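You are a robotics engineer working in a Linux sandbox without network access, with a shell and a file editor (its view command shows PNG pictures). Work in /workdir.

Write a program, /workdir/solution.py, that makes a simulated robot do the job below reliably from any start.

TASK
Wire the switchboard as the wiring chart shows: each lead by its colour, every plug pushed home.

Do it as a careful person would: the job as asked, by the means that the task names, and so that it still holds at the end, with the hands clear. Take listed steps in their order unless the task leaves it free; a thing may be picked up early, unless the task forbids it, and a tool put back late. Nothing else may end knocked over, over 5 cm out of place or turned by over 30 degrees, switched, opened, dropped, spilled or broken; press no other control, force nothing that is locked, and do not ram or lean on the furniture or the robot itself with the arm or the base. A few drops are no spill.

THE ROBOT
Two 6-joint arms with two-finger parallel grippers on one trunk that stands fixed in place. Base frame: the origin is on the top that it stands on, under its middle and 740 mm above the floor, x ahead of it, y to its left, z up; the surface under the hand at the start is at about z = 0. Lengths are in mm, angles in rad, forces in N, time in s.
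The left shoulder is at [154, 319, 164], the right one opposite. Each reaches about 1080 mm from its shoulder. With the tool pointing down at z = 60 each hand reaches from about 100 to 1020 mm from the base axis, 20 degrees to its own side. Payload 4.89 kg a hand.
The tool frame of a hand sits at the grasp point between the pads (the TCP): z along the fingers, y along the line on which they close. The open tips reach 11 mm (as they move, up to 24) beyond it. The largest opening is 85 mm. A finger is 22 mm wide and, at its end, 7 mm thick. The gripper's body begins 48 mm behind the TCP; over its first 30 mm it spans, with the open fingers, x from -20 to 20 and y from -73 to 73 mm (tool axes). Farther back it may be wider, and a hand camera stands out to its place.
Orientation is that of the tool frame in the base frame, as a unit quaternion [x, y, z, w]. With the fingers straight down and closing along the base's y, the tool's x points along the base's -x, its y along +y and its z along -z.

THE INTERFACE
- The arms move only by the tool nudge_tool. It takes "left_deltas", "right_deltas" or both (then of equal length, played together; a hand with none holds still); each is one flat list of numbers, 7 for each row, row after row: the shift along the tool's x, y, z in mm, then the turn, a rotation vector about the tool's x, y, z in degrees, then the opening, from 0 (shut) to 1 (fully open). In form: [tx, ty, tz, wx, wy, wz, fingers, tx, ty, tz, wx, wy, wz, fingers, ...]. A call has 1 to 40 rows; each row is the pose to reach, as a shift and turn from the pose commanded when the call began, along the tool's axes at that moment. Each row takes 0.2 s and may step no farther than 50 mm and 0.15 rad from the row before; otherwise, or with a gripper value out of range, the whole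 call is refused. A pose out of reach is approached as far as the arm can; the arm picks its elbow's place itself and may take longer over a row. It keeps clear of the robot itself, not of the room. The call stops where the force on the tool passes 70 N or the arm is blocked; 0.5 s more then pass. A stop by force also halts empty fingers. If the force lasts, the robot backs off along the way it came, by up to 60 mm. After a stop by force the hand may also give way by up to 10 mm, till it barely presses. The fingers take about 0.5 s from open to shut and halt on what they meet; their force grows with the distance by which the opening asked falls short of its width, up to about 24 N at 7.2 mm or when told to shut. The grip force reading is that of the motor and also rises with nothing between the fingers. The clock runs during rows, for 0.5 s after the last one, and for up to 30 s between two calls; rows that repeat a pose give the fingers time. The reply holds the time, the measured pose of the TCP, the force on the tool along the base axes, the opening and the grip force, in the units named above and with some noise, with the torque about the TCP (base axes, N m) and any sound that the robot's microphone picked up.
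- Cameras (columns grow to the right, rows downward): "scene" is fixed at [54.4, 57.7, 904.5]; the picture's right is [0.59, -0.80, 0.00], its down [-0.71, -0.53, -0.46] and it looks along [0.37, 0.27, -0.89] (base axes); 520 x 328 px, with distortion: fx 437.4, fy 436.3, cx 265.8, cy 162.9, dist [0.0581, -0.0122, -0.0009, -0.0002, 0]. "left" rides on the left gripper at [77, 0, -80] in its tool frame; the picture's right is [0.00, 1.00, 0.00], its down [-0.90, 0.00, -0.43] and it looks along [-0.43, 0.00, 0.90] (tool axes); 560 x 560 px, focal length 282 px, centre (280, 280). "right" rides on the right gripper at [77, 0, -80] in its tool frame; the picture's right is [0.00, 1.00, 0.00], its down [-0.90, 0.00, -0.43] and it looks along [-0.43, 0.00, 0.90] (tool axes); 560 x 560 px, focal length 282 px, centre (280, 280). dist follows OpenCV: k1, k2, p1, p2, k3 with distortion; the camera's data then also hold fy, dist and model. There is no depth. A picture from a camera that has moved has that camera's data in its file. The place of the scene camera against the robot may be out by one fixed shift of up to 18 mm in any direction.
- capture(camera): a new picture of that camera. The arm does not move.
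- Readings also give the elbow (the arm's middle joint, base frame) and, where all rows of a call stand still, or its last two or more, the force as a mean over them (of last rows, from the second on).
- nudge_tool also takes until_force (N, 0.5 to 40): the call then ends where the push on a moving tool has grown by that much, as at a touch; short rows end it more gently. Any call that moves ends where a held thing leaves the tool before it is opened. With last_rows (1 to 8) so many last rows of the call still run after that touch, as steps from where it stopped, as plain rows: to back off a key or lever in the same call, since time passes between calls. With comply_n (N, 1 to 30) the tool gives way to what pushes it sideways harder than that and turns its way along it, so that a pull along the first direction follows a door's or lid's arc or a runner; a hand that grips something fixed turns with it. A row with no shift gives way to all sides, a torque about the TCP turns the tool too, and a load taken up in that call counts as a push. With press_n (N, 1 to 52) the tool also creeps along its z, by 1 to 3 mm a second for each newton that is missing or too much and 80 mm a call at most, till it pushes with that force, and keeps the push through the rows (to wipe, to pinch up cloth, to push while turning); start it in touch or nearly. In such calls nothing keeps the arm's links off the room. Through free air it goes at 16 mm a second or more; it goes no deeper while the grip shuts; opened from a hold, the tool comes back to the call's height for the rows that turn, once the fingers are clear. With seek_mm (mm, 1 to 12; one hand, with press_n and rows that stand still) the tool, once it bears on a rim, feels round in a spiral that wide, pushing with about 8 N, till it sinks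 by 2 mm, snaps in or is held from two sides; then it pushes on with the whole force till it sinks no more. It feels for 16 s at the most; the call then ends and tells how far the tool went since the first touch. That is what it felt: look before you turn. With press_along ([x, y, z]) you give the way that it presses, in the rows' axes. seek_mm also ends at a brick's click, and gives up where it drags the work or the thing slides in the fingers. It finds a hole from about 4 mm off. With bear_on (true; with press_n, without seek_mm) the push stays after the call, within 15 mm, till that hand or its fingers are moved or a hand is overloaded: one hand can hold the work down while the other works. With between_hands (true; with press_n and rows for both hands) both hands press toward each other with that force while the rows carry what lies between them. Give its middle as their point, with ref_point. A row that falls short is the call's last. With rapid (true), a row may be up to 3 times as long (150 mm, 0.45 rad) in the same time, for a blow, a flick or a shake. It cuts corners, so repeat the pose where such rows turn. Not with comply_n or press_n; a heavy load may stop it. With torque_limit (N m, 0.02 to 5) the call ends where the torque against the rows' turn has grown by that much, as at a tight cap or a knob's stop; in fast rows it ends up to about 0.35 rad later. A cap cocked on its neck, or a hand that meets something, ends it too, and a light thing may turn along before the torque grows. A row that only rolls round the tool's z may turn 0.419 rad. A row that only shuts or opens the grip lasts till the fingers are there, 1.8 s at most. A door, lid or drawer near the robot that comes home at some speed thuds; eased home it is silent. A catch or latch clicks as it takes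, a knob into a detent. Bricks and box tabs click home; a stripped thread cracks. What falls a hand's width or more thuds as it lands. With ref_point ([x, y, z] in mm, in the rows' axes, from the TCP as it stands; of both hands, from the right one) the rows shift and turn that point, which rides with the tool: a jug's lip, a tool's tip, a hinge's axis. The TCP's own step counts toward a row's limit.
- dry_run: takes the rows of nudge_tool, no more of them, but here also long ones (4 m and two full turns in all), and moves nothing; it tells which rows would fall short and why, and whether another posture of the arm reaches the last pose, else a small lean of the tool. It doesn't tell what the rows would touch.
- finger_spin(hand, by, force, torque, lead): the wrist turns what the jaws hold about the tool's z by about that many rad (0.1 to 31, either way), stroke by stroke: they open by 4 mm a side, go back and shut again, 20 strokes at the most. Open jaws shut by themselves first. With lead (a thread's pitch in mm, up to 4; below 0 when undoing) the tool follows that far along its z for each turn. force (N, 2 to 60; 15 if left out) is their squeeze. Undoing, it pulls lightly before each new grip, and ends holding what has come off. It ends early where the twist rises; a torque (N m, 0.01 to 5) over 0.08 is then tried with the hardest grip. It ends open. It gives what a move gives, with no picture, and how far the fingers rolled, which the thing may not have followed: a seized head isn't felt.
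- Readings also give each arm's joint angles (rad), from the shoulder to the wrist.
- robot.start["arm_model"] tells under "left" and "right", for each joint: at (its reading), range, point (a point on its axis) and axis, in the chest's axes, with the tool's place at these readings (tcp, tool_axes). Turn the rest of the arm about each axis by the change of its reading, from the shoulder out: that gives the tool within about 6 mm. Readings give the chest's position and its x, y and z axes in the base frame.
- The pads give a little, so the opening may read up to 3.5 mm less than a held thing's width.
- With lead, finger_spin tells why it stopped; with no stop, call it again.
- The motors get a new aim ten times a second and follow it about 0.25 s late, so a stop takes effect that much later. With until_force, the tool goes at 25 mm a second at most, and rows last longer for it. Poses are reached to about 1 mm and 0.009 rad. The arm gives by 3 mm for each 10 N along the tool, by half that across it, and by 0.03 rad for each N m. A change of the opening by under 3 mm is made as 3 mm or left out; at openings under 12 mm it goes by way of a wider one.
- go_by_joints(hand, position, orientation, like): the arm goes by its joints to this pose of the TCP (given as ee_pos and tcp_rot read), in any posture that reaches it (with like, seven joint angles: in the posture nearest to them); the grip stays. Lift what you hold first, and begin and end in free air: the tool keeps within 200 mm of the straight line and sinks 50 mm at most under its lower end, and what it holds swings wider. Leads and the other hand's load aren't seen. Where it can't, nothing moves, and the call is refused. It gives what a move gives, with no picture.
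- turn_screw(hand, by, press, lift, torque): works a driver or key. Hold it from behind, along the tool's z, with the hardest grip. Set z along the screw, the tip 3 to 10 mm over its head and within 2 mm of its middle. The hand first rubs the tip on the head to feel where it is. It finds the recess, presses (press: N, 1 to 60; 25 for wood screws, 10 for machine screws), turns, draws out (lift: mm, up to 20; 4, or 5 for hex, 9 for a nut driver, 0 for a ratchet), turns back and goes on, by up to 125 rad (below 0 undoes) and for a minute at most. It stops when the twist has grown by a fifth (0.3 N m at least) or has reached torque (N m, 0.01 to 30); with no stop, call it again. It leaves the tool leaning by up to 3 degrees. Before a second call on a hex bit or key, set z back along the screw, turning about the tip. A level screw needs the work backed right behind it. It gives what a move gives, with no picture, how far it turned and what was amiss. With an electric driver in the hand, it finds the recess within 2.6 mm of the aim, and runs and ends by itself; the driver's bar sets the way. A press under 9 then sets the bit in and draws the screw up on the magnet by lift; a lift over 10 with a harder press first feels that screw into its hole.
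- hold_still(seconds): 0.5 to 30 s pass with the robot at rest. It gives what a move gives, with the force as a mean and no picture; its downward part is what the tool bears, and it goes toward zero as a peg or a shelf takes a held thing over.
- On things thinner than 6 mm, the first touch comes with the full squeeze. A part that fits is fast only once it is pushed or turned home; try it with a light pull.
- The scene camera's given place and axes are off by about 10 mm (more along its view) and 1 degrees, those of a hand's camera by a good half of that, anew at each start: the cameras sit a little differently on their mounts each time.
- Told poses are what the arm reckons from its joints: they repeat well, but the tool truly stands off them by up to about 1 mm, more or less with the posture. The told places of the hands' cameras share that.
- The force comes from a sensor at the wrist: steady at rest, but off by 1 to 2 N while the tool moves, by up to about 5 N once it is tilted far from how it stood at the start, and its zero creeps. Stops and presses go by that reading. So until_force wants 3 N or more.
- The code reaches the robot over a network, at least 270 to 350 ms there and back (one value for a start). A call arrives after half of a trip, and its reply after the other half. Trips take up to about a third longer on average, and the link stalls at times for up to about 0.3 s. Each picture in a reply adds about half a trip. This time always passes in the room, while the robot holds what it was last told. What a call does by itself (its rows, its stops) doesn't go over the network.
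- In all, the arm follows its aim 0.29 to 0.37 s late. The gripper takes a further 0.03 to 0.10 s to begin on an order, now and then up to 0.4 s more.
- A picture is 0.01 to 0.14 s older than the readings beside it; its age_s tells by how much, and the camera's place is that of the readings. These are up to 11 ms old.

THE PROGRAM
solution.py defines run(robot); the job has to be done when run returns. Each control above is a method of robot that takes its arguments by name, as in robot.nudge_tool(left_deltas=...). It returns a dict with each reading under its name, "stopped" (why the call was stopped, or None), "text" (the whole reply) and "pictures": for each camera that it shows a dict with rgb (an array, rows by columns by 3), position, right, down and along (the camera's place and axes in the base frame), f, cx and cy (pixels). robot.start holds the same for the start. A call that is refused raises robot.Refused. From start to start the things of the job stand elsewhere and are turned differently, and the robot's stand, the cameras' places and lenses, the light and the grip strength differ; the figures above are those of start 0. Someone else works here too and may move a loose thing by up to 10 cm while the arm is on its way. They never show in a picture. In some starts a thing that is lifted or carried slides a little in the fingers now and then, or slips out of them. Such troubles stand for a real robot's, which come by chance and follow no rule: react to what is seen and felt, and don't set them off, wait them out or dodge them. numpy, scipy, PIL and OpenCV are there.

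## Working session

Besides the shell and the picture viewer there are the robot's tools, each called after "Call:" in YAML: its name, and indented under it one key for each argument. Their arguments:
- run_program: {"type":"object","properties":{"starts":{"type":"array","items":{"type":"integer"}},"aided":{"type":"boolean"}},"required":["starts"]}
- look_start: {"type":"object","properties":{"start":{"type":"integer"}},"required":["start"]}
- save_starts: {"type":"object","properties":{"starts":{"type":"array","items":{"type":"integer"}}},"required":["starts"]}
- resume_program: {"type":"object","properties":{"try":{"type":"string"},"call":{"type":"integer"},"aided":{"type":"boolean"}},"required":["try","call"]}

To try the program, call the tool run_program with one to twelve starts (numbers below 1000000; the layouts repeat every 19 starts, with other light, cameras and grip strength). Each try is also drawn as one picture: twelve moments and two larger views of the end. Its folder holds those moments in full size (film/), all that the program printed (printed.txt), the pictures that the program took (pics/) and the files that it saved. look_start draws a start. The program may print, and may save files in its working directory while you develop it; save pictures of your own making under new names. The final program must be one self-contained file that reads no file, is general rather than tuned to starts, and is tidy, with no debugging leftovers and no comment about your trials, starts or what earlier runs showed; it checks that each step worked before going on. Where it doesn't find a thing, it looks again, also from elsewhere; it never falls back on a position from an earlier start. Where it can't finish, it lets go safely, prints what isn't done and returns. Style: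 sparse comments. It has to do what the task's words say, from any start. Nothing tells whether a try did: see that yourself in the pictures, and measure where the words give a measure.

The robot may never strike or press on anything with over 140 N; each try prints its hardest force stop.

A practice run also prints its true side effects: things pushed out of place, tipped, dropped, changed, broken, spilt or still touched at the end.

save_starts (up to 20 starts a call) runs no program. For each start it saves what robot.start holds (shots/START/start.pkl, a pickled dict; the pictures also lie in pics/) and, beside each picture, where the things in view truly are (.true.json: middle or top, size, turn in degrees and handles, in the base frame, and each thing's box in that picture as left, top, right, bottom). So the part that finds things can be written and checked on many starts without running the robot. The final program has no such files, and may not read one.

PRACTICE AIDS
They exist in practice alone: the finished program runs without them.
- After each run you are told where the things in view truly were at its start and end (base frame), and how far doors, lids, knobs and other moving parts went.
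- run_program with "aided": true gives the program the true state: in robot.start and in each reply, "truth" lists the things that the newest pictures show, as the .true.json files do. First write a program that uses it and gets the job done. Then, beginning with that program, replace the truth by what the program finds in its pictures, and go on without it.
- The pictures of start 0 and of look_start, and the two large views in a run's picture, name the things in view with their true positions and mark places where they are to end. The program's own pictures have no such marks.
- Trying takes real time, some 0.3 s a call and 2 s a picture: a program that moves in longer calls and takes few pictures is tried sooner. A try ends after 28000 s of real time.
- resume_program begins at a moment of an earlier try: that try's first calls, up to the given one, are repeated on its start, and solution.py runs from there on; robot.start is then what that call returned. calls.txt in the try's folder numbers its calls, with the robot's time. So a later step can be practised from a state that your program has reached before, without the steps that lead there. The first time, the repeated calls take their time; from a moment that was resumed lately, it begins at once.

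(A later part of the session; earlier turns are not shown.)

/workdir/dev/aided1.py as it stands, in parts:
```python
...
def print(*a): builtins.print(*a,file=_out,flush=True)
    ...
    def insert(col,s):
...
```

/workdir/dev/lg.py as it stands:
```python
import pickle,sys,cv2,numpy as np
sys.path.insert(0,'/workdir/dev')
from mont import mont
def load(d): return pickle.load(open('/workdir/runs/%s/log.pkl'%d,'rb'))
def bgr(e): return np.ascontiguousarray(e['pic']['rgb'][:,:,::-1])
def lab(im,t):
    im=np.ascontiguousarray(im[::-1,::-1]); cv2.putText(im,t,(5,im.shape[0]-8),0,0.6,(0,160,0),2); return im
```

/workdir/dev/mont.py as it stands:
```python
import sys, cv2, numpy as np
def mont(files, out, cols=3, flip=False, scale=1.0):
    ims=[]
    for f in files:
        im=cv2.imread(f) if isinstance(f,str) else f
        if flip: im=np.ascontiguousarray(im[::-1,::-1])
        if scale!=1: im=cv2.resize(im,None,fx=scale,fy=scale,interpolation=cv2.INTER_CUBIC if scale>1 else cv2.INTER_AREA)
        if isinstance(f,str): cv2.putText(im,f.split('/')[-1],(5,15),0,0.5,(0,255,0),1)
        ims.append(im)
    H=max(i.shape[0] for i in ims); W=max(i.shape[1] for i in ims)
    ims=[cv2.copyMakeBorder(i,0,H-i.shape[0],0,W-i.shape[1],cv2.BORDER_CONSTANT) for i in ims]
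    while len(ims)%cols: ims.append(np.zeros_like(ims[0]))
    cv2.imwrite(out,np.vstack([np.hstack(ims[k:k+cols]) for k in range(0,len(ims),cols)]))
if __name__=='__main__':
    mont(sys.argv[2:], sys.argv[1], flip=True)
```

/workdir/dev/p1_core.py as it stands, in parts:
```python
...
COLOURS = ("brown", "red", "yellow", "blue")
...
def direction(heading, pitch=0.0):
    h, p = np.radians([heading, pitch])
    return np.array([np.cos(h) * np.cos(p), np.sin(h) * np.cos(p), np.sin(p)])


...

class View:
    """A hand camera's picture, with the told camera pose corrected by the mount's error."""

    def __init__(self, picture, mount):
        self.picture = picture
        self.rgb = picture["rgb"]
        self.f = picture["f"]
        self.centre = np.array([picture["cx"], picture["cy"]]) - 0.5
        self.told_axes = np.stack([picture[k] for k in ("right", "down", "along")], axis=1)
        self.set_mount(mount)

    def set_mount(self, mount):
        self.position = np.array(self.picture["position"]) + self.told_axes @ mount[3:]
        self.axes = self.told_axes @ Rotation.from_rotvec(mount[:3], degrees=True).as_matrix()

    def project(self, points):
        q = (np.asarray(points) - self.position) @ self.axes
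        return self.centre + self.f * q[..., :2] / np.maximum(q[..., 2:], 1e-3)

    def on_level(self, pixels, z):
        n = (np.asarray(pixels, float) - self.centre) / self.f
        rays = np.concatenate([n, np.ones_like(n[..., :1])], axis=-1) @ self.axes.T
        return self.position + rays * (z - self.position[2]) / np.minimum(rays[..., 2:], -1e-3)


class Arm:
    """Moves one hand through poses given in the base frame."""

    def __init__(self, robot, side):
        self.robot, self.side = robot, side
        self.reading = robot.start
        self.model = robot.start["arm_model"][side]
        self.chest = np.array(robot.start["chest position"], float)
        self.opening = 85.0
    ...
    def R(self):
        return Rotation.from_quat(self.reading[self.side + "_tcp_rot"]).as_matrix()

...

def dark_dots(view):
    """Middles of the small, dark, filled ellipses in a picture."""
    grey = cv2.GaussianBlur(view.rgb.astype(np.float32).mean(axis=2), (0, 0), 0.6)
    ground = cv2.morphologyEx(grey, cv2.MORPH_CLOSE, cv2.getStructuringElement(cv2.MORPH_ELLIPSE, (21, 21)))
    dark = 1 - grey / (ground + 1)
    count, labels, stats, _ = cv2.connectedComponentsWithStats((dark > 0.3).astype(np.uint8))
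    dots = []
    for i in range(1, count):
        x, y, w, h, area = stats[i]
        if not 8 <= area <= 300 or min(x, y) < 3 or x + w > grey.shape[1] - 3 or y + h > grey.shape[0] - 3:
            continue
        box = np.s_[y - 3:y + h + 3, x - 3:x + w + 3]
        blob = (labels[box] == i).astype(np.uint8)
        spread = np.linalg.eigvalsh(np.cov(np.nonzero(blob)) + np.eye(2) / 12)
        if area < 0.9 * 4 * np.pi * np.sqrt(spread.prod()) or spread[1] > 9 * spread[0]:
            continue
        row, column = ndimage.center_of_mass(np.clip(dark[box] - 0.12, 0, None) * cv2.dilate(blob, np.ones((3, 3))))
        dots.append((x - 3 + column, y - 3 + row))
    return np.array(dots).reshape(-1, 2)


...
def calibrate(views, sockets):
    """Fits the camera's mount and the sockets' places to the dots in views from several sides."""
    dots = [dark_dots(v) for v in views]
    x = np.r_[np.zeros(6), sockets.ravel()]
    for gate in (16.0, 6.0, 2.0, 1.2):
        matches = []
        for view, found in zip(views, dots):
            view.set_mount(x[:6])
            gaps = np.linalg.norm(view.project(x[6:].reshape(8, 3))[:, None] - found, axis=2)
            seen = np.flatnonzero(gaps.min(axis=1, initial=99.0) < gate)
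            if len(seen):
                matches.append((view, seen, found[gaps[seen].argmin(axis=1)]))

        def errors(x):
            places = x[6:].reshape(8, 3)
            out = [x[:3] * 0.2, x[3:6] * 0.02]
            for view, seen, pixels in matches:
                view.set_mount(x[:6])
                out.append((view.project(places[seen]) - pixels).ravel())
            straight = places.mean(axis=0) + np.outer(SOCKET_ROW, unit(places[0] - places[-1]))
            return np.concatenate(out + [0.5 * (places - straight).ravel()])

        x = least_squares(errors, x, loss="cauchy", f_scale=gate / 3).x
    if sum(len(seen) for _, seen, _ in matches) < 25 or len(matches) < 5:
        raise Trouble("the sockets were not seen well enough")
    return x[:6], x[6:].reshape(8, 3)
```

View /workdir/v/m.png

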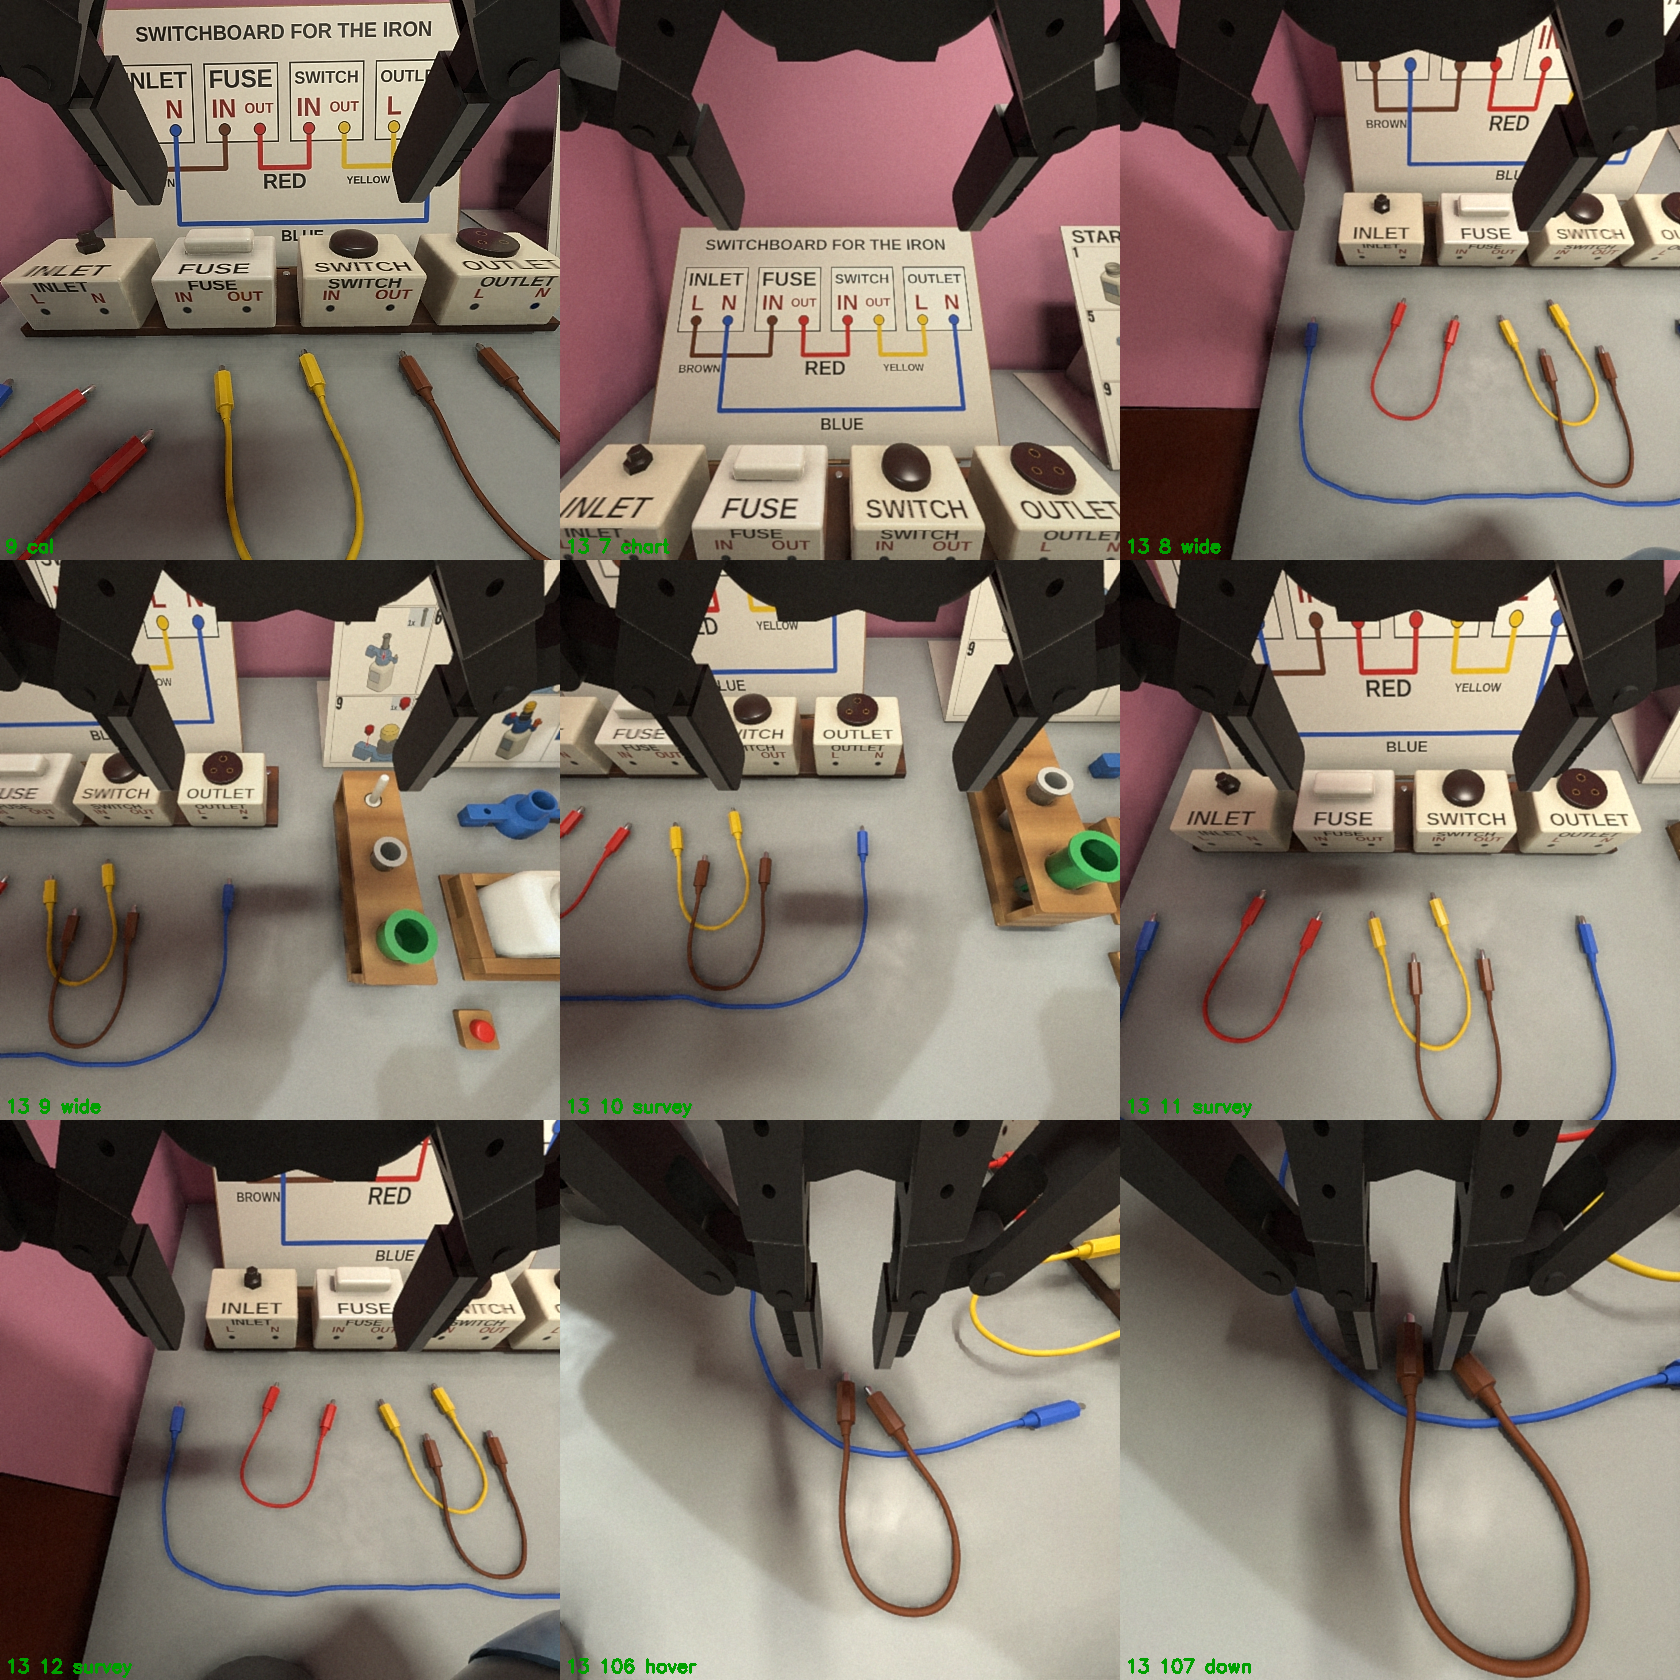

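```bash
cd /workdir && cat > /tmp/a.py <<'E'
import sys; sys.path.insert(0,'dev')
from lg import *
exec(open('dev/p1_core.py').read())
e=load('011_start9')[0]; v=View(e['pic'],np.zeros(6))
d=dark_dots(v); print(np.round(d[(d[:,1]>235)&(d[:,1]<265)],1).tolist()); print(np.round(v.on_level(d[(d[:,1]>235)&(d[:,1]<265)],36)).tolist())
# colour stats
can=np.full((900,1200,3),255,np.uint8)
def uv(rgb,w):
    x=(rgb+3.)/w; s=x.sum(-1); return (x[...,0]-x[...,1])/s,(x[...,1]-x[...,2])/s
cols=dict(brown=(20,70,130),red=(0,0,255),yellow=(0,200,220),blue=(255,60,0),table=(120,120,120))
def put(u,v,c):
    x=(450+u*800).astype(int).clip(0,1199); y=(550-v*800).astype(int).clip(0,899); can[y,x]=c
rng=np.random.default_rng(0)
for run in ['010_start1']+['011_start%d'%k for k in (0,2,3,4,7,9,12,13)]:
    L=load(run); mount=L[-1]['mount']; W=[];per={c:[] for c in cols}
    for e in L:
        if e['tag'] in('wide','survey') or run.endswith('9'):
            v=View(e['pic'],mount); P=np.c_[rng.uniform(200,400,500),rng.uniform(0,500,500),np.zeros(500)]; q=v.project(P).round().astype(int); q=q[(q.min(1)>0)&(q[:,0]<559)&(q[:,1]<330)]
            W.append(np.median(v.rgb[q[:,1],q[:,0]]+3.,0))
    w=np.median(W,0); wn=w/w.mean()
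    for e in L:
        if e['tag'] not in('wide','survey','hover','front','cal'): continue
        v=View(e['pic'],mount); im=cv2.GaussianBlur(v.rgb.astype(np.float32),(0,0),0.8)
        if e['tag']in('survey','wide'):
            P=np.c_[rng.uniform(200,400,300),rng.uniform(0,550,300),np.zeros(300)]; q=v.project(P).round().astype(int); q=q[(q.min(1)>0)&(q[:,0]<559)&(q[:,1]<330)]; per['table'].append(im[q[:,1],q[:,0]])
        for t in e['truth']:
            if t['name'].endswith(' plug'):
                a=direction(t['yaw']+90,t['tilt']-90); P=np.array(t['centre'])+np.outer(rng.uniform(-11,8,10),a)+rng.uniform(-2,2,(10,3)); q=v.project(P).round().astype(int); q=q[(q.min(1)>0)&(q[:,0]<559)&(q[:,1]<330)]
                per[t['name'].split()[0]].append(im[q[:,1],q[:,0]])
    s=run+' w'+str(np.round(w))+str(np.round(np.std(np.log(np.array(W)/np.mean(W,1)[:,None]),0),3))
    for c in ('table',)+COLOURS:
        x=np.concatenate(per[c]); u,vv=uv(x,wn); put(u,vv,cols[c])
        if c!='table': s+=' %s(%.2f,%.2f)'%(c[:2],np.median(u),np.median(vv))
    print(s)
for k in range(-5,10): cv2.line(can,(450+k*80,545),(450+k*80,555),(0,0,0)); cv2.line(can,(445,550-k*80),(455,550-k*80),(0,0,0))
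cv2.imwrite('v/m.png',cv2.erode(can,np.ones((2,2)))[100:,100:])
E
python3 /tmp/a.py
```

```text
[[513.9, 247.7], [312.7, 250.1], [372.2, 249.4], [455.0, 248.4], [169.4, 251.8], [229.2, 251.1], [24.6, 253.6], [85.1, 252.9]]
[[434.0, 468.0, 36.0], [436.0, 291.0, 36.0], [435.0, 344.0, 36.0], [434.0, 417.0, 36.0], [438.0, 162.0, 36.0], [437.0, 216.0, 36.0], [440.0, 30.0, 36.0], [439.0, 85.0, 36.0]]
010_start1 w[181. 168. 160.][0.011 0.008 0.009] br(0.17,0.07) re(0.45,0.02) ye(0.04,0.25) bl(-0.09,-0.26)
011_start0 w[150. 136. 122.][0.011 0.009 0.008] br(0.19,0.07) re(0.46,0.01) ye(0.10,0.32) bl(-0.08,-0.28)
011_start2 w[130. 124. 120.][0.008 0.006 0.007] br(0.18,0.06) re(0.49,0.01) ye(0.10,0.31) bl(-0.08,-0.28)
011_start3 w[161. 149. 136.][0.011 0.007 0.009] br(0.20,0.08) re(0.48,0.01) ye(0.07,0.28) bl(-0.09,-0.28)
011_start4 w[161. 148. 141.][0.013 0.006 0.012] br(0.18,0.08) re(0.44,0.02) ye(0.08,0.31) bl(-0.10,-0.26)
011_start7 w[151. 146. 136.][0.012 0.005 0.011] br(0.17,0.06) re(0.44,0.01) ye(0.09,0.31) bl(-0.09,-0.27)Traceback (most recent call last):
  File "/tmp/a.py", line 32, in <module>
    x=np.concatenate(per[c]); u,vv=uv(x,wn); put(u,vv,cols[c])
ValueError: need at least one array to concatenate
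```

View /workdir/v/m.png

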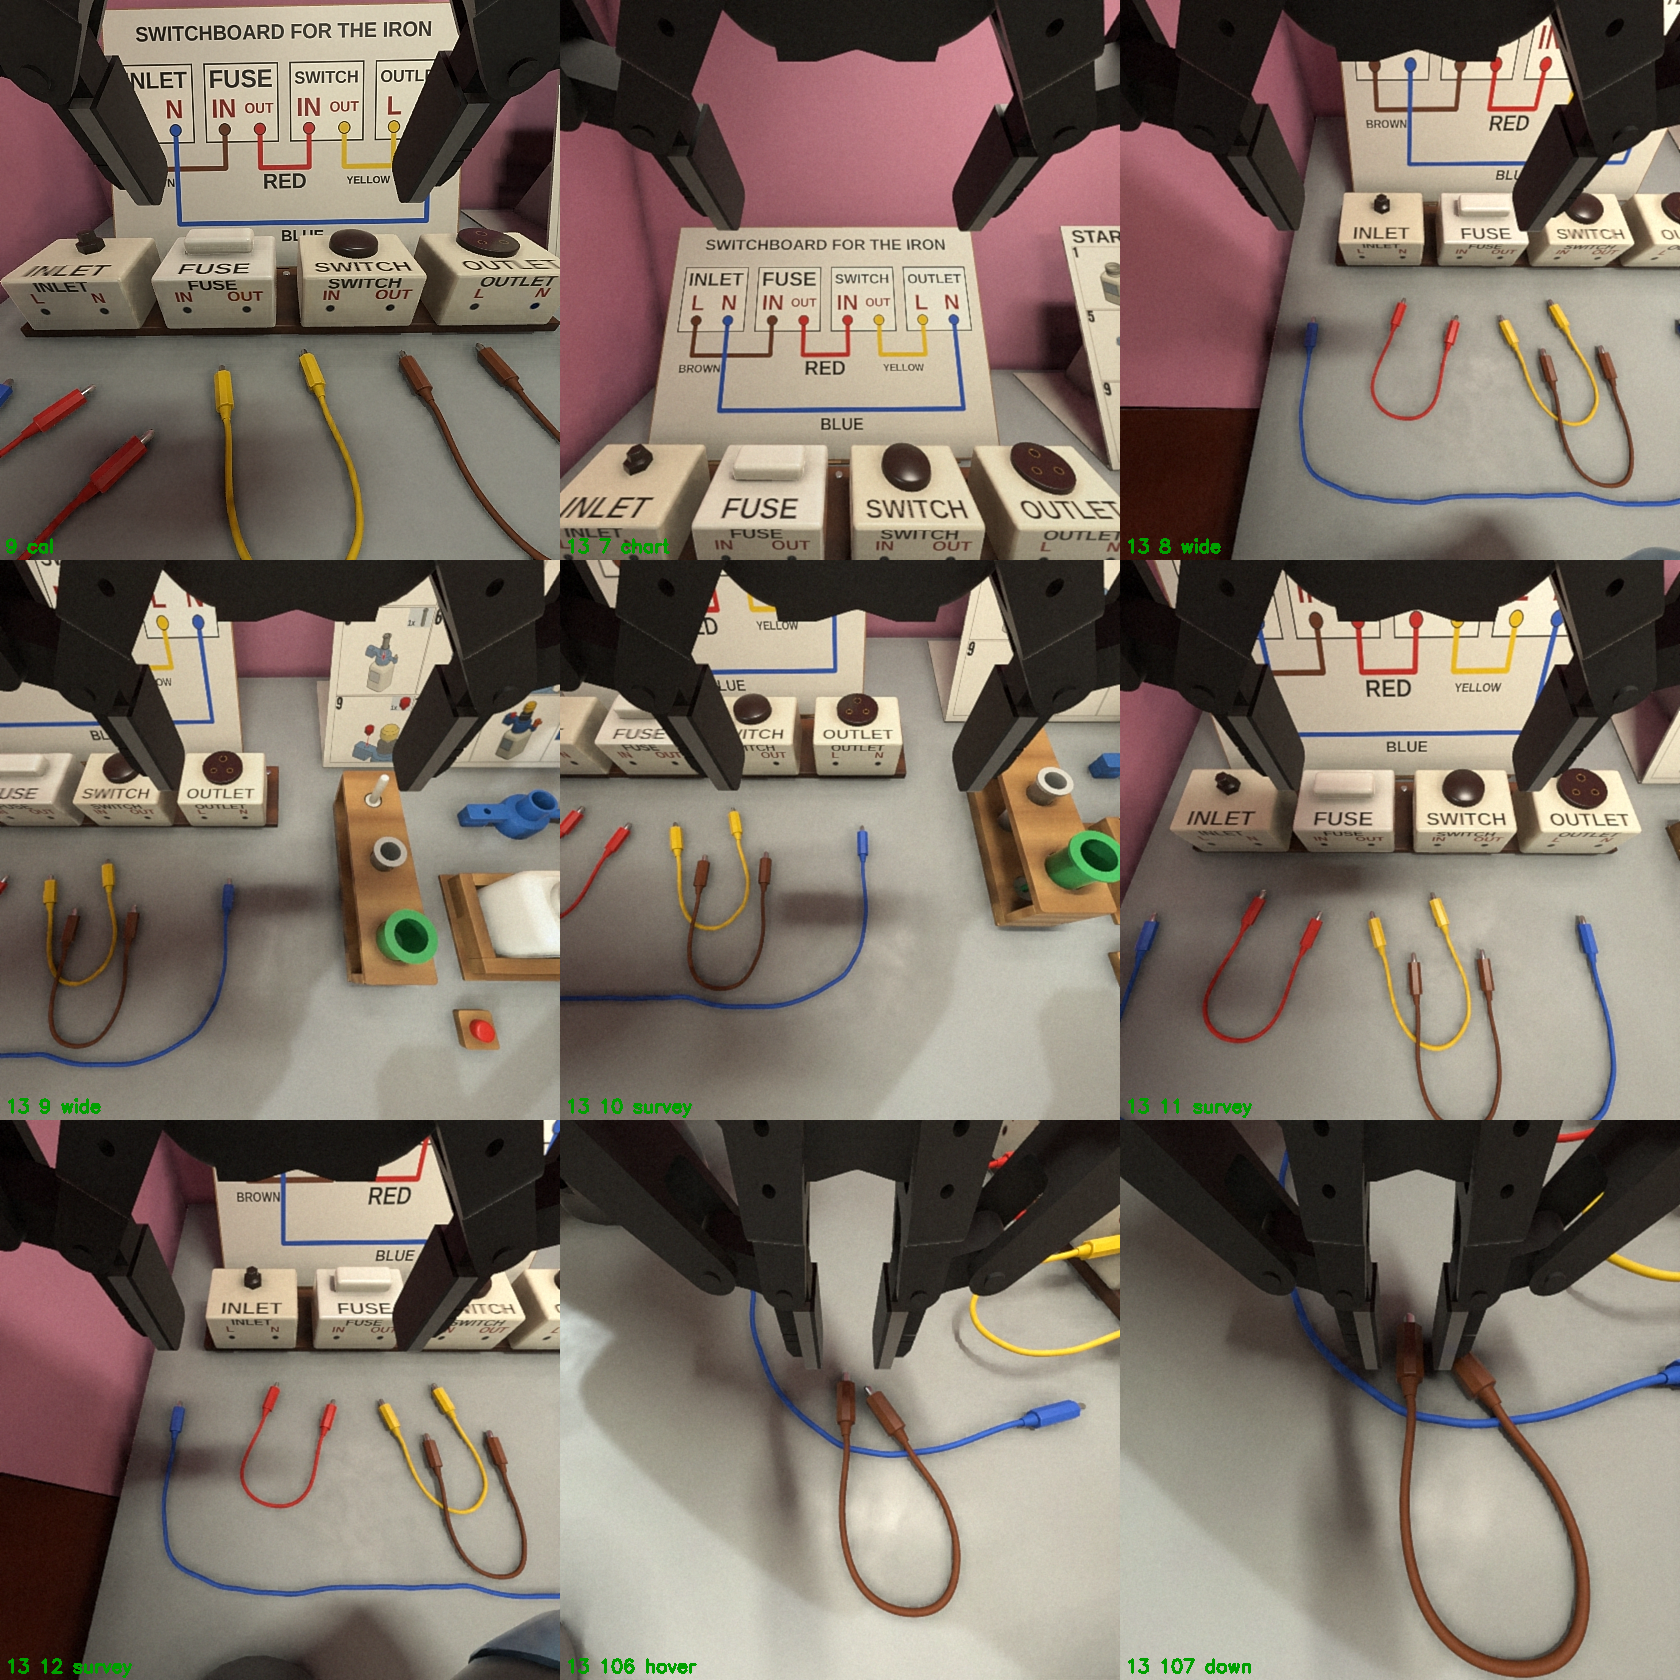

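```bash
cd /workdir && sed -i 's/(0,2,3,4,7,9,12,13)/(0,2,3,4,7,12,13)/' /tmp/a.py && python3 /tmp/a.py | tail -2 && python3 -c "
import cv2; im=cv2.imread('v/m.png'); cv2.imwrite('v/m2.png',cv2.resize(im[:,100:1000],None,fx=0.8,fy=0.8,interpolation=cv2.INTER_AREA))"
```

```text
011_start12 w[152. 139. 126.][0.013 0.007 0.011] br(0.18,0.07) re(0.45,0.02) ye(0.05,0.27) bl(-0.09,-0.26)
011_start13 w[157. 151. 138.][0.011 0.006 0.01 ] br(0.17,0.07) re(0.45,0.01) ye(0.09,0.32) bl(-0.07,-0.27)
```

View /workdir/v/m2.png

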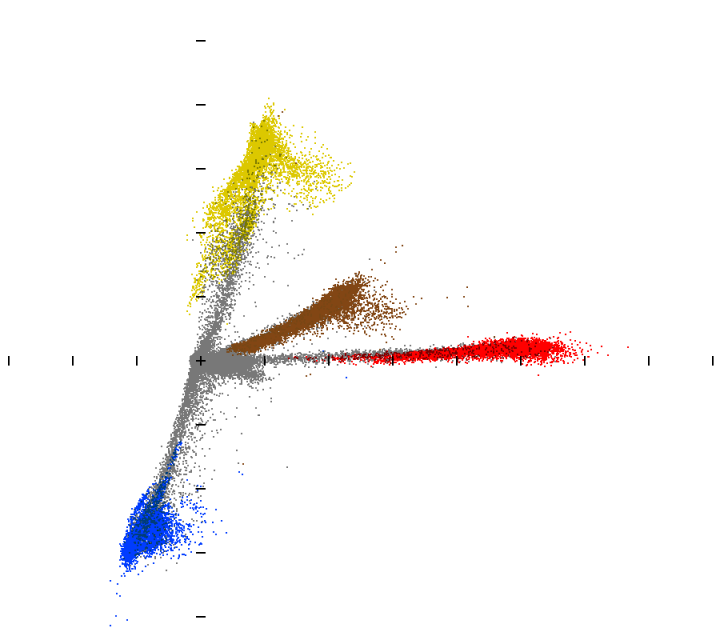

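```bash
cd /workdir && cat > /tmp/split.py <<'E'
s=open('dev/p1_core.py').read()
a=s.index('class View:'); b=s.index('class Arm:'); c=s.index('def dark_dots')
head,arm=s[:a],s[b:c]
open('dev/p0_head.py','w').write(head)
open('dev/p2_arm.py','w').write(arm)
E
python3 /tmp/split.py; cp dev/p1_core.py dev/old_core.py; rm dev/p1_core.py
cat > dev/p0_head.py <<'E'
"""Wires the switchboard by its chart with the left hand. Lengths are in mm, angles in degrees."""
import itertools
from collections import Counter, namedtuple

import cv2
import numpy as np
from scipy import ndimage
from scipy.optimize import least_squares
from scipy.spatial import cKDTree
from scipy.spatial.transform import Rotation

COLOURS = ("brown", "red", "yellow", "blue")
BARE, OTHER, HIDDEN = 4, 5, 6  # pixel classes beside the four colours
UP = np.array([0.0, 0.0, 1.0])

# Switchboard: its sockets along their row, from left to right, and heights over the table.
SOCKET_ROW = np.array([205.0, 155.0, 85.0, 35.0, -35.0, -85.0, -155.0, -205.0])
SOCKET_HEIGHT, MODULE_HEIGHT = 36.0, 66.0

# Plug, from the middle of its body toward the pin; the body, boot and start of the cord as (from, to, radius).
BODY_HALF, BODY_RADIUS, PIN_TIP = 14.0, 6.0, 24.0
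PLUG_PARTS = ((-14.0, 14.0, 6.25), (-22.0, -14.0, 3.5), (-30.0, -22.0, 2.0))

# Hand, in the tool frame.
FINGER_REACH, FINGER_HALF_WIDTH, FINGER_THICKNESS = 25.0, 11.0, 7.0
ARM_RADIUS = 68.0

Plug = namedtuple("Plug", "colour centre axis")


class Trouble(Exception):
    """A step did not work out."""


def unit(v):
    return np.asarray(v, float) / np.linalg.norm(v)


def direction(heading):
    return np.array([np.cos(np.radians(heading)), np.sin(np.radians(heading)), 0.0])


def heading_of(v):
    return float(np.degrees(np.arctan2(v[1], v[0])))


def pitch_of(v):
    return float(np.degrees(np.arcsin(unit(v)[2])))


def orient(heading=0.0, tilt=0.0, roll=0.0):
    """Tool axes with the fingers down; tilt swings the wrist back, roll swings it to the right."""
    turn = Rotation.from_euler("ZXY", [heading, roll, -tilt], degrees=True)
    return turn.as_matrix() @ np.diag([-1.0, 1.0, -1.0])


def lattice(*axes):
    return np.stack(np.meshgrid(*axes, indexing="ij"), axis=-1).astype(float)


def disc(diameter):
    return cv2.getStructuringElement(cv2.MORPH_ELLIPSE, (diameter, diameter))


E
cat > dev/p1_vision.py <<'E'
def classify(rgb, white):
    """Each pixel's class, by its hue and saturation against the colour of the bare table."""
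    x = (cv2.GaussianBlur(rgb.astype(np.float32), (0, 0), 0.8) + 3) / white
    total = x.sum(axis=2)
    u, v = (x[..., 0] - x[..., 1]) / total, (x[..., 1] - x[..., 2]) / total
    brown = (u > 0.07) & (v > 0.024) & (v > 0.15 * u) & (v < 0.7 * u)
    red = (u > 0.19) & (v > -0.1 * u) & (v <= 0.15 * u)
    yellow = (v > 0.12) & (v > u)
    blue = (v < -0.11) & (u < 0.1)
    bare = (u > -0.04) & (u < 0.11) & (np.abs(v) < 0.045) & (total > 1.1)
    return np.select([brown, red, yellow, blue, bare], range(5), OTHER).astype(np.uint8)


class View:
    """A hand camera's picture, with the told camera pose corrected by the mount's error."""

    def __init__(self, picture, mount):
        self.picture = picture
        self.rgb = picture["rgb"]
        self.f = picture["f"]
        self.centre = np.array([picture["cx"], picture["cy"]]) - 0.5
        self.told_axes = np.stack([picture[k] for k in ("right", "down", "along")], axis=1)
        self.labels = None
        self.set_mount(mount)

    def set_mount(self, mount):
        self.position = np.array(self.picture["position"]) + self.told_axes @ mount[3:]
        self.axes = self.told_axes @ Rotation.from_rotvec(mount[:3], degrees=True).as_matrix()

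    def set_labels(self, white, p, R, width):
        """Classifies the pixels; those where the hand may be in the way count as hidden."""
        self.labels = classify(self.rgb, white)
        reach = FINGER_REACH if width < 40 else 14.0
        gap = width / 2 - 1.5
        corners = [[FINGER_HALF_WIDTH + 1, -gap, reach], [FINGER_HALF_WIDTH + 1, gap, reach], [-40.0, 0.0, reach]]
        left, right, far = self.project(p + np.array(corners) @ R.T)
        columns = np.arange(self.labels.shape[1])
        between = (columns > left[0] + 2) & (columns < right[0] - 2)
        self.labels[int(min(left[1], right[1])):, ~between] = HIDDEN
        self.labels[int(far[1]):] = HIDDEN

    def project(self, points):
        q = (np.asarray(points) - self.position) @ self.axes
        return self.centre + self.f * q[..., :2] / np.maximum(q[..., 2:], 1e-3)

    def on_level(self, pixels, z):
        n = (np.asarray(pixels, float) - self.centre) / self.f
        rays = np.concatenate([n, np.ones_like(n[..., :1])], axis=-1) @ self.axes.T
        return self.position + rays * (z - self.position[2]) / np.minimum(rays[..., 2:], -1e-3)

    def scale(self, point):
        """Pixels per mm at a point."""
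        return self.f / max((point - self.position) @ self.axes[:, 2], 30.0)

    def sample(self, image, points, outside):
        pixels = np.rint(self.project(points)).astype(int)
        inside = np.all((pixels >= 0) & (pixels < image.shape[1::-1]), axis=-1)
        values = np.full(inside.shape + image.shape[2:], outside, image.dtype)
        values[inside] = image[pixels[inside][:, 1], pixels[inside][:, 0]]
        return values

    def labels_at(self, points):
        return self.sample(self.labels, points, HIDDEN)


def dark_dots(view):
    """Middles of the small, dark, filled ellipses in a picture."""
    grey = cv2.GaussianBlur(view.rgb.astype(np.float32).mean(axis=2), (0, 0), 0.6)
    dark = 1 - grey / (cv2.morphologyEx(grey, cv2.MORPH_CLOSE, disc(21)) + 1)
    count, labels, stats, _ = cv2.connectedComponentsWithStats((dark > 0.3).astype(np.uint8))
    dots = []
    for i in range(1, count):
        x, y, w, h, area = stats[i]
        if not 8 <= area <= 300 or min(x, y) < 3 or x + w > grey.shape[1] - 3 or y + h > grey.shape[0] - 3:
            continue
        box = np.s_[y - 3:y + h + 3, x - 3:x + w + 3]
        blob = (labels[box] == i).astype(np.uint8)
        spread = np.linalg.eigvalsh(np.cov(np.nonzero(blob)) + np.eye(2) / 12)
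        if area < 0.9 * 4 * np.pi * np.sqrt(spread.prod()) or spread[1] > 9 * spread[0]:
            continue
        row, column = ndimage.center_of_mass(np.clip(dark[box] - 0.12, 0, None) * cv2.dilate(blob, np.ones((3, 3))))
        dots.append((x - 3 + column, y - 3 + row))
    return np.array(dots).reshape(-1, 2)


def find_row(points, leftward, shortest, longest):
    """Indices of eight points that are spaced like the sockets, from left to right, or None."""
    shares = SOCKET_ROW / np.ptp(SOCKET_ROW)
    best, row = 0.02, None
    for a, b in itertools.permutations(points, 2):
        span = np.linalg.norm(a - b)
        if shortest < span < longest and (a - b) @ leftward > 0.7 * span:
            gaps = np.linalg.norm(((a + b) / 2 + np.outer(shares, a - b))[:, None] - points, axis=2)
            if gaps.min(axis=1).max() / span < best:
                best, row = gaps.min(axis=1).max() / span, gaps.argmin(axis=1)
    return row


def find_sockets(view):
    points = view.on_level(dark_dots(view), SOCKET_HEIGHT)
    row = find_row(points, direction(90), 0.85 * np.ptp(SOCKET_ROW), 1.15 * np.ptp(SOCKET_ROW))
    return None if row is None else points[row]


def calibrate(views, sockets):
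    """Fits the camera's mount and the row of sockets, as seen in the first view, to the dots in all views."""
    def row(x):
        return np.r_[x[6:8], SOCKET_HEIGHT] + np.outer(SOCKET_ROW, direction(x[8]))

    def errors(x):
        out = [x[:3] * 0.2, x[3:6] * 0.02]
        for view, seen, pixels in matches:
            view.set_mount(x[:6])
            out.append((view.project(row(x)[seen]) - pixels).ravel())
        return np.concatenate(out)

    views[0].set_mount(np.zeros(6))
    matches = [(views[0], np.arange(8), views[0].project(sockets))]
    x = least_squares(errors, np.r_[np.zeros(6), sockets.mean(axis=0)[:2], heading_of(sockets[0] - sockets[-1])]).x
    dots = [dark_dots(view) for view in views]
    for gate in (24.0, 10.0, 4.0, 2.0, 1.5):
        matches = []
        for view, found in zip(views, dots):
            view.set_mount(x[:6])
            gaps = np.linalg.norm(view.project(row(x))[:, None] - found, axis=2)
            seen = np.flatnonzero(gaps.min(axis=1, initial=99.0) < gate)
            if len(seen):
                matches.append((view, seen, found[gaps[seen].argmin(axis=1)]))
        x = least_squares(errors, x, loss="cauchy", f_scale=gate / 3).x
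    if sum(len(seen) for _, seen, _ in matches) < 25 or len(matches) < 5:
        raise Trouble("the sockets were not seen well enough")
    return x[:6], row(x)


def read_chart(view):
    """The colour of the dot at each of the chart's eight terminals, from left to right, or None."""
    labels = np.where(view.labels == HIDDEN, BARE, view.labels)
    dots, colours = [], []
    for k, colour in enumerate(COLOURS):
        depth = cv2.GaussianBlur(cv2.distanceTransform((labels == k).astype(np.uint8), cv2.DIST_L2, 5), (0, 0), 1.0)
        peaks = (depth == cv2.dilate(depth, disc(19))) & (depth > 2.0) & (depth < 9.0)
        for y, x in np.argwhere(peaks)[np.argsort(-depth[peaks])[:30]]:
            dots.append((x, y))
            colours.append(colour)
    row = find_row(np.array(dots, float), view.axes[1, :2], 150.0, 500.0)
    wiring = [] if row is None else [colours[i] for i in row]
    return wiring if Counter(wiring) == Counter(COLOURS * 2) else None


def outline_distance(view, plug, pixels):
    """How far pixels lie outside the plug's outline, in pixels."""
    side = unit(np.cross(plug.axis, view.position - plug.centre))
    angles = np.arange(12) * np.pi / 6
    ring = np.outer(np.cos(angles), side) + np.outer(np.sin(angles), np.cross(side, plug.axis))
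    distance = np.full(len(pixels), np.inf)
    for start, end, radius in PLUG_PARTS:
        points = view.project(np.concatenate([plug.centre + s * plug.axis + radius * ring for s in (start, end)]))
        hull = points[cv2.convexHull(points.astype(np.float32), returnPoints=False).ravel()]
        edges = np.roll(hull, -1, axis=0) - hull
        normals = edges[:, ::-1] * [1, -1] / (np.linalg.norm(edges, axis=1, keepdims=True) + 1e-9)
        distance = np.minimum(distance, (pixels @ normals.T - (hull * normals).sum(axis=1)).max(axis=1))
    return distance


def evidence(view, plug, margin):
    """The pixels in and around a plug's outline that tell something, and whether each has its colour."""
    k, scale = COLOURS.index(plug.colour), view.scale(plug.centre)
    middle = view.project(plug.centre)
    low = np.maximum(middle - scale * (28 + margin), 0).astype(int)
    high = np.minimum(middle + scale * (28 + margin), view.labels.shape[::-1]).astype(int)
    pixels = lattice(np.arange(low[0], high[0]), np.arange(low[1], high[1])).reshape(-1, 2)
    labels = view.labels[pixels[:, 1].astype(int), pixels[:, 0].astype(int)]
    tail = view.project(plug.centre + (PLUG_PARTS[-1][0] + 4) * plug.axis)
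    keep = np.isin(labels, (k, BARE, OTHER)) & ((pixels - tail) @ (middle - tail) > 0)
    keep[keep] = outline_distance(view, plug, pixels[keep]) < margin * scale
    return pixels[keep], labels[keep] == k


def likeness(plug, views):
    """How well the views show a plug at this pose: the overlap of its outline with its colour, 0 to 1."""
    both = either = 0.0
    for view in views:
        pixels, coloured = evidence(view, plug, 4.0)
        inside = outline_distance(view, plug, pixels) < 0
        both += (inside & coloured).sum() / view.scale(plug.centre) ** 2
        either += (inside | coloured).sum() / view.scale(plug.centre) ** 2
    return both / max(either, 200.0)


def fit_plug(plug, views, slack, side=None, margins=(5.0, 2.5)):
    """Shifts and turns a plug till its outline fits the views.

    slack tells how far it may be off: along its axis, sideways, upward, in heading and in pitch.
    """
    side = unit(np.cross(UP, plug.axis)) if side is None else side
    frame = np.array([plug.axis, side, np.cross(plug.axis, side)])

    def moved(x):
        return Plug(plug.colour, plug.centre + x[:3] @ frame, unit(np.r_[1.0, np.radians(x[3:])] @ frame))

    def errors(x):
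        out = [x / slack]
        for view, pixels, coloured in seen:
            softness = max(0.3 * margin * view.scale(plug.centre), 1.0)
            cover = 0.5 - 0.5 * np.tanh(outline_distance(view, moved(x), pixels) / softness)
            out.append((cover - coloured) * np.sqrt(softness) * 0.8)
        return np.concatenate(out)

    x = np.zeros(5)
    for margin in margins:
        seen = [(view, *evidence(view, moved(x), margin)) for view in views]
        seen = [s for s in seen if len(s[1]) > 40]
        x = least_squares(errors, x, x_scale=[1, 1, 1, 4, 4], diff_step=None, ftol=1e-3, max_nfev=12).x
    return moved(x)


def plug_template(heading):
    """A plug from above at 2 mm a cell: plus on its body and cord, minus beside and ahead of them."""
    cells = lattice(np.arange(-31.5, 30.5), np.arange(-31.5, 30.5)) + 1
    s, t = cells @ direction(heading)[:2], np.abs(cells @ direction(heading + 90)[:2])
    areas = ((1.0, (np.abs(s) < 13) & (t < 5)), (-0.5, (np.abs(s) < 13) & (t > 8.5) & (t < 12.5)),
             (-0.25, (s > 18) & (s < 26) & (t < 6)), (0.25, (s > -28) & (s < -16) & (t < 2)),
             (-0.15, (s > -28) & (s < -19) & (t > 5.5) & (t < 9.5)))
    return sum(weight * area / area.sum() for weight, area in areas).reshape(31, 2, 31, 2).sum(axis=(1, 3))


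def plug_guesses(view, cells, allowed, colour):
    """Places on the table's grid of 2 mm cells where one view shows something like a plug."""
    labels = view.labels_at(cells + BODY_RADIUS * UP)
    image = np.where(labels == COLOURS.index(colour), 1.0, 0.3 * (labels < BARE))
    headings = np.arange(0, 360, 15)
    scores = np.array([cv2.filter2D(image, -1, plug_template(h)) for h in headings])
    best = scores.max(axis=0) * allowed
    peaks = (best == cv2.dilate(best, disc(9))) & (best > 0.72)
    return [Plug(colour, cells[i, j] + BODY_RADIUS * UP, direction(headings[scores[:, i, j].argmax()]))
            for i, j in np.argwhere(peaks)[np.argsort(-best[peaks])[:4]]]


def find_plugs(views, cells, allowed, colour):
    """The plugs of one colour that the views show, the likeliest first."""
    found = []
    for view in views:
        for guess in plug_guesses(view, cells, allowed, colour):
            pixel = view.project(guess.centre)
            if any(np.linalg.norm(view.project(p.centre) - pixel) < 5 * view.scale(p.centre) for _, p in found):
                continue
            along_ray = [guess._replace(centre=view.on_level(pixel, z)) for z in (6, 14, 22, 30, 38)]
            plug = max(along_ray, key=lambda p: likeness(p, views) - 0.001 * p.centre[2])
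            plug = fit_plug(plug, views, np.array([5, 5, 1.5, 15, 3]))
            found.append((likeness(plug, views), plug))
    plugs = []
    for score, plug in sorted(found, key=lambda item: -item[0]):
        if score > 0.55 and all(np.linalg.norm(plug.centre - other.centre) > 10 for other in plugs):
            plugs.append(plug)
    return plugs


def table_map(views, cells):
    """The cells of the open table top, on which at most leads lie."""
    bare = np.any([view.labels_at(cells) == BARE for view in views], axis=0).astype(np.uint8)
    bare = cv2.morphologyEx(cv2.morphologyEx(bare, cv2.MORPH_OPEN, disc(3)), cv2.MORPH_CLOSE, disc(17))
    parts, _ = ndimage.label(bare)
    return parts == np.argmax(np.bincount(parts.ravel())[1:]) + 1


def lead_points(views, cells):
    """Points over the cells at which all views that reach them show the same lead's colour, and that colour."""
    points = (cells[:, None] + np.outer(np.arange(2.0, 47.0, 4.0), UP)).reshape(-1, 3)
    labels = np.array([view.labels_at(points) for view in views])
    candidates = (labels < BARE).any(axis=0) & ~(labels == BARE).any(axis=0)
    points, labels = points[candidates], labels[:, candidates]
    votes = np.array([(labels == k).sum(axis=0) for k in range(len(COLOURS))])
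    keep = (votes.max(axis=0) >= 2) | (points[:, 2] < 3)
    return points[keep], votes.argmax(axis=0)[keep]


E
cat > dev/ev.py <<'E'
import sys,time; sys.path.insert(0,'/workdir/dev')
from lg import *
exec(open('/workdir/dev/p0_head.py').read()+open('/workdir/dev/p1_vision.py').read())
np.set_printoptions(suppress=True,linewidth=170,precision=1)
def tplugs(e,col=None):
    out=[]
    for t in e['truth']:
        if t['name'].endswith(' plug') and (col is None or t['name'].startswith(col)):
            p=np.radians(t['tilt']-90); a=direction(t['yaw']+90)*np.cos(p)+UP*np.sin(p); out.append(Plug(t['name'].split()[0],np.array(t['centre'])-a,a))
    return out
def err(p,t):
    s=unit(np.cross(UP,t.axis)); F=np.array([t.axis,s,np.cross(t.axis,s)]); a=F@p.axis
    return np.r_[F@(p.centre-t.centre),np.degrees(np.arctan2(a[1],a[0])),np.degrees(np.arcsin(a[2]))]
def setup(run):
    L=load(run); cal=[View(e['pic'],np.zeros(6)) for e in L if e['tag']=='cal']
    mount,S=calibrate(cal,find_sockets(cal[0]))
    P=S.mean(0)*[1,1,0]+lattice(np.arange(-150,-30,10),np.arange(-200,200,10),[0]).reshape(-1,3)
    px=np.concatenate([v.sample(v.rgb,P,0) for v in cal]); white=np.median(px[px.sum(1)>0],0)+3.
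    def V(e):
        v=View(e['pic'],mount); v.set_labels(white,e['p'],e['R'],e['width']); return v
    return L,mount,S,white,V
PAL=np.array([(20,70,130),(0,0,255),(0,220,240),(255,60,0),(200,200,200),(90,130,90),(0,0,0)],np.uint8)
RUNS=['010_start1']+['011_start%d'%k for k in (0,2,3,4,7,12,13)]
E
cat > /tmp/a.py <<'E'
exec(open('dev/ev.py').read())
e=load('011_start9')[0]; print(find_sockets(View(e['pic'],np.zeros(6)))[[0,7]])
ims=[]
for run in RUNS:
    L,mount,S,white,V=setup(run); print(run,mount,S[[0,7]].tolist() and S[0],S[7],white,read_chart(V([e for e in L if e['tag']=='chart'][0])))
L,mount,S,white,V=setup('011_start2')
for tag,k in (('chart',0),('survey',3),('wide',0),('hover',1),('lift',0),('front',5)):
    e=[e for e in L if e['tag']==tag][k]; ims.append(lab(cv2.addWeighted(PAL[V(e).labels],0.7,bgr(e),0.3,0),tag))
mont(ims,'v/m.png',scale=0.8)
E
python3 /tmp/a.py
```

```text
[[433.5 468.5  36. ]
 [439.8  30.2  36. ]]
010_start1 [ 0.   0.4 -0.2  1.9 -8.1 -4.5] [428.8 460.7  36. ] [429.4  50.7  36. ] [159.  143.5 132. ] ['brown', 'blue', 'brown', 'red', 'red', 'yellow', 'yellow', 'blue']
011_start0 [-0.3  0.  -0.5 -3.9 -1.3  9.8] [430.3 460.4  36. ] [430.7  50.4  36. ] [134. 117. 103.] ['brown', 'blue', 'brown', 'red', 'red', 'yellow', 'yellow', 'blue']
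011_start2 [ 0.1 -0.2  0.5  2.6 -3.7  4.6] [429.5 459.6  36. ] [429.8  49.6  36. ] [114.  104.5 100. ] ['brown', 'blue', 'brown', 'red', 'red', 'yellow', 'yellow', 'blue']
011_start3 [-0.2 -0.5  0.3 -0.2  0.9  5.1] [430.2 458.9  36. ] [430.3  48.9  36. ] [143. 127. 111.] ['brown', 'blue', 'brown', 'red', 'red', 'yellow', 'yellow', 'blue']
011_start4 [ 0.4 -0.5 -0.3 -4.6 -6.3  1. ] [429.2 461.   36. ] [429.4  51.   36. ] [147. 130. 118.] ['brown', 'blue', 'brown', 'red', 'red', 'yellow', 'yellow', 'blue']
011_start7 [-0.1  0.1  0.1  2.  -3.6 -0.1] [428.4 461.2  36. ] [429.8  51.3  36. ] [136. 129. 116.] ['brown', 'blue', 'brown', 'red', 'red', 'yellow', 'yellow', 'blue']
011_start12 [-0.2 -0.3 -0.2  1.7 -2.3  2.9] [428.3 461.4  36. ] [430.1  51.4  36. ] [132. 117. 103.] ['brown', 'blue', 'brown', 'red', 'red', 'yellow', 'yellow', 'blue']
011_start13 [ 0.5  0.3 -0.2  2.9  4.1  2.2] [430.  459.1  36. ] [429.9  49.1  36. ] [139. 127. 113.] ['brown', 'blue', 'brown', 'red', 'red', 'yellow', 'yellow', 'blue']
```

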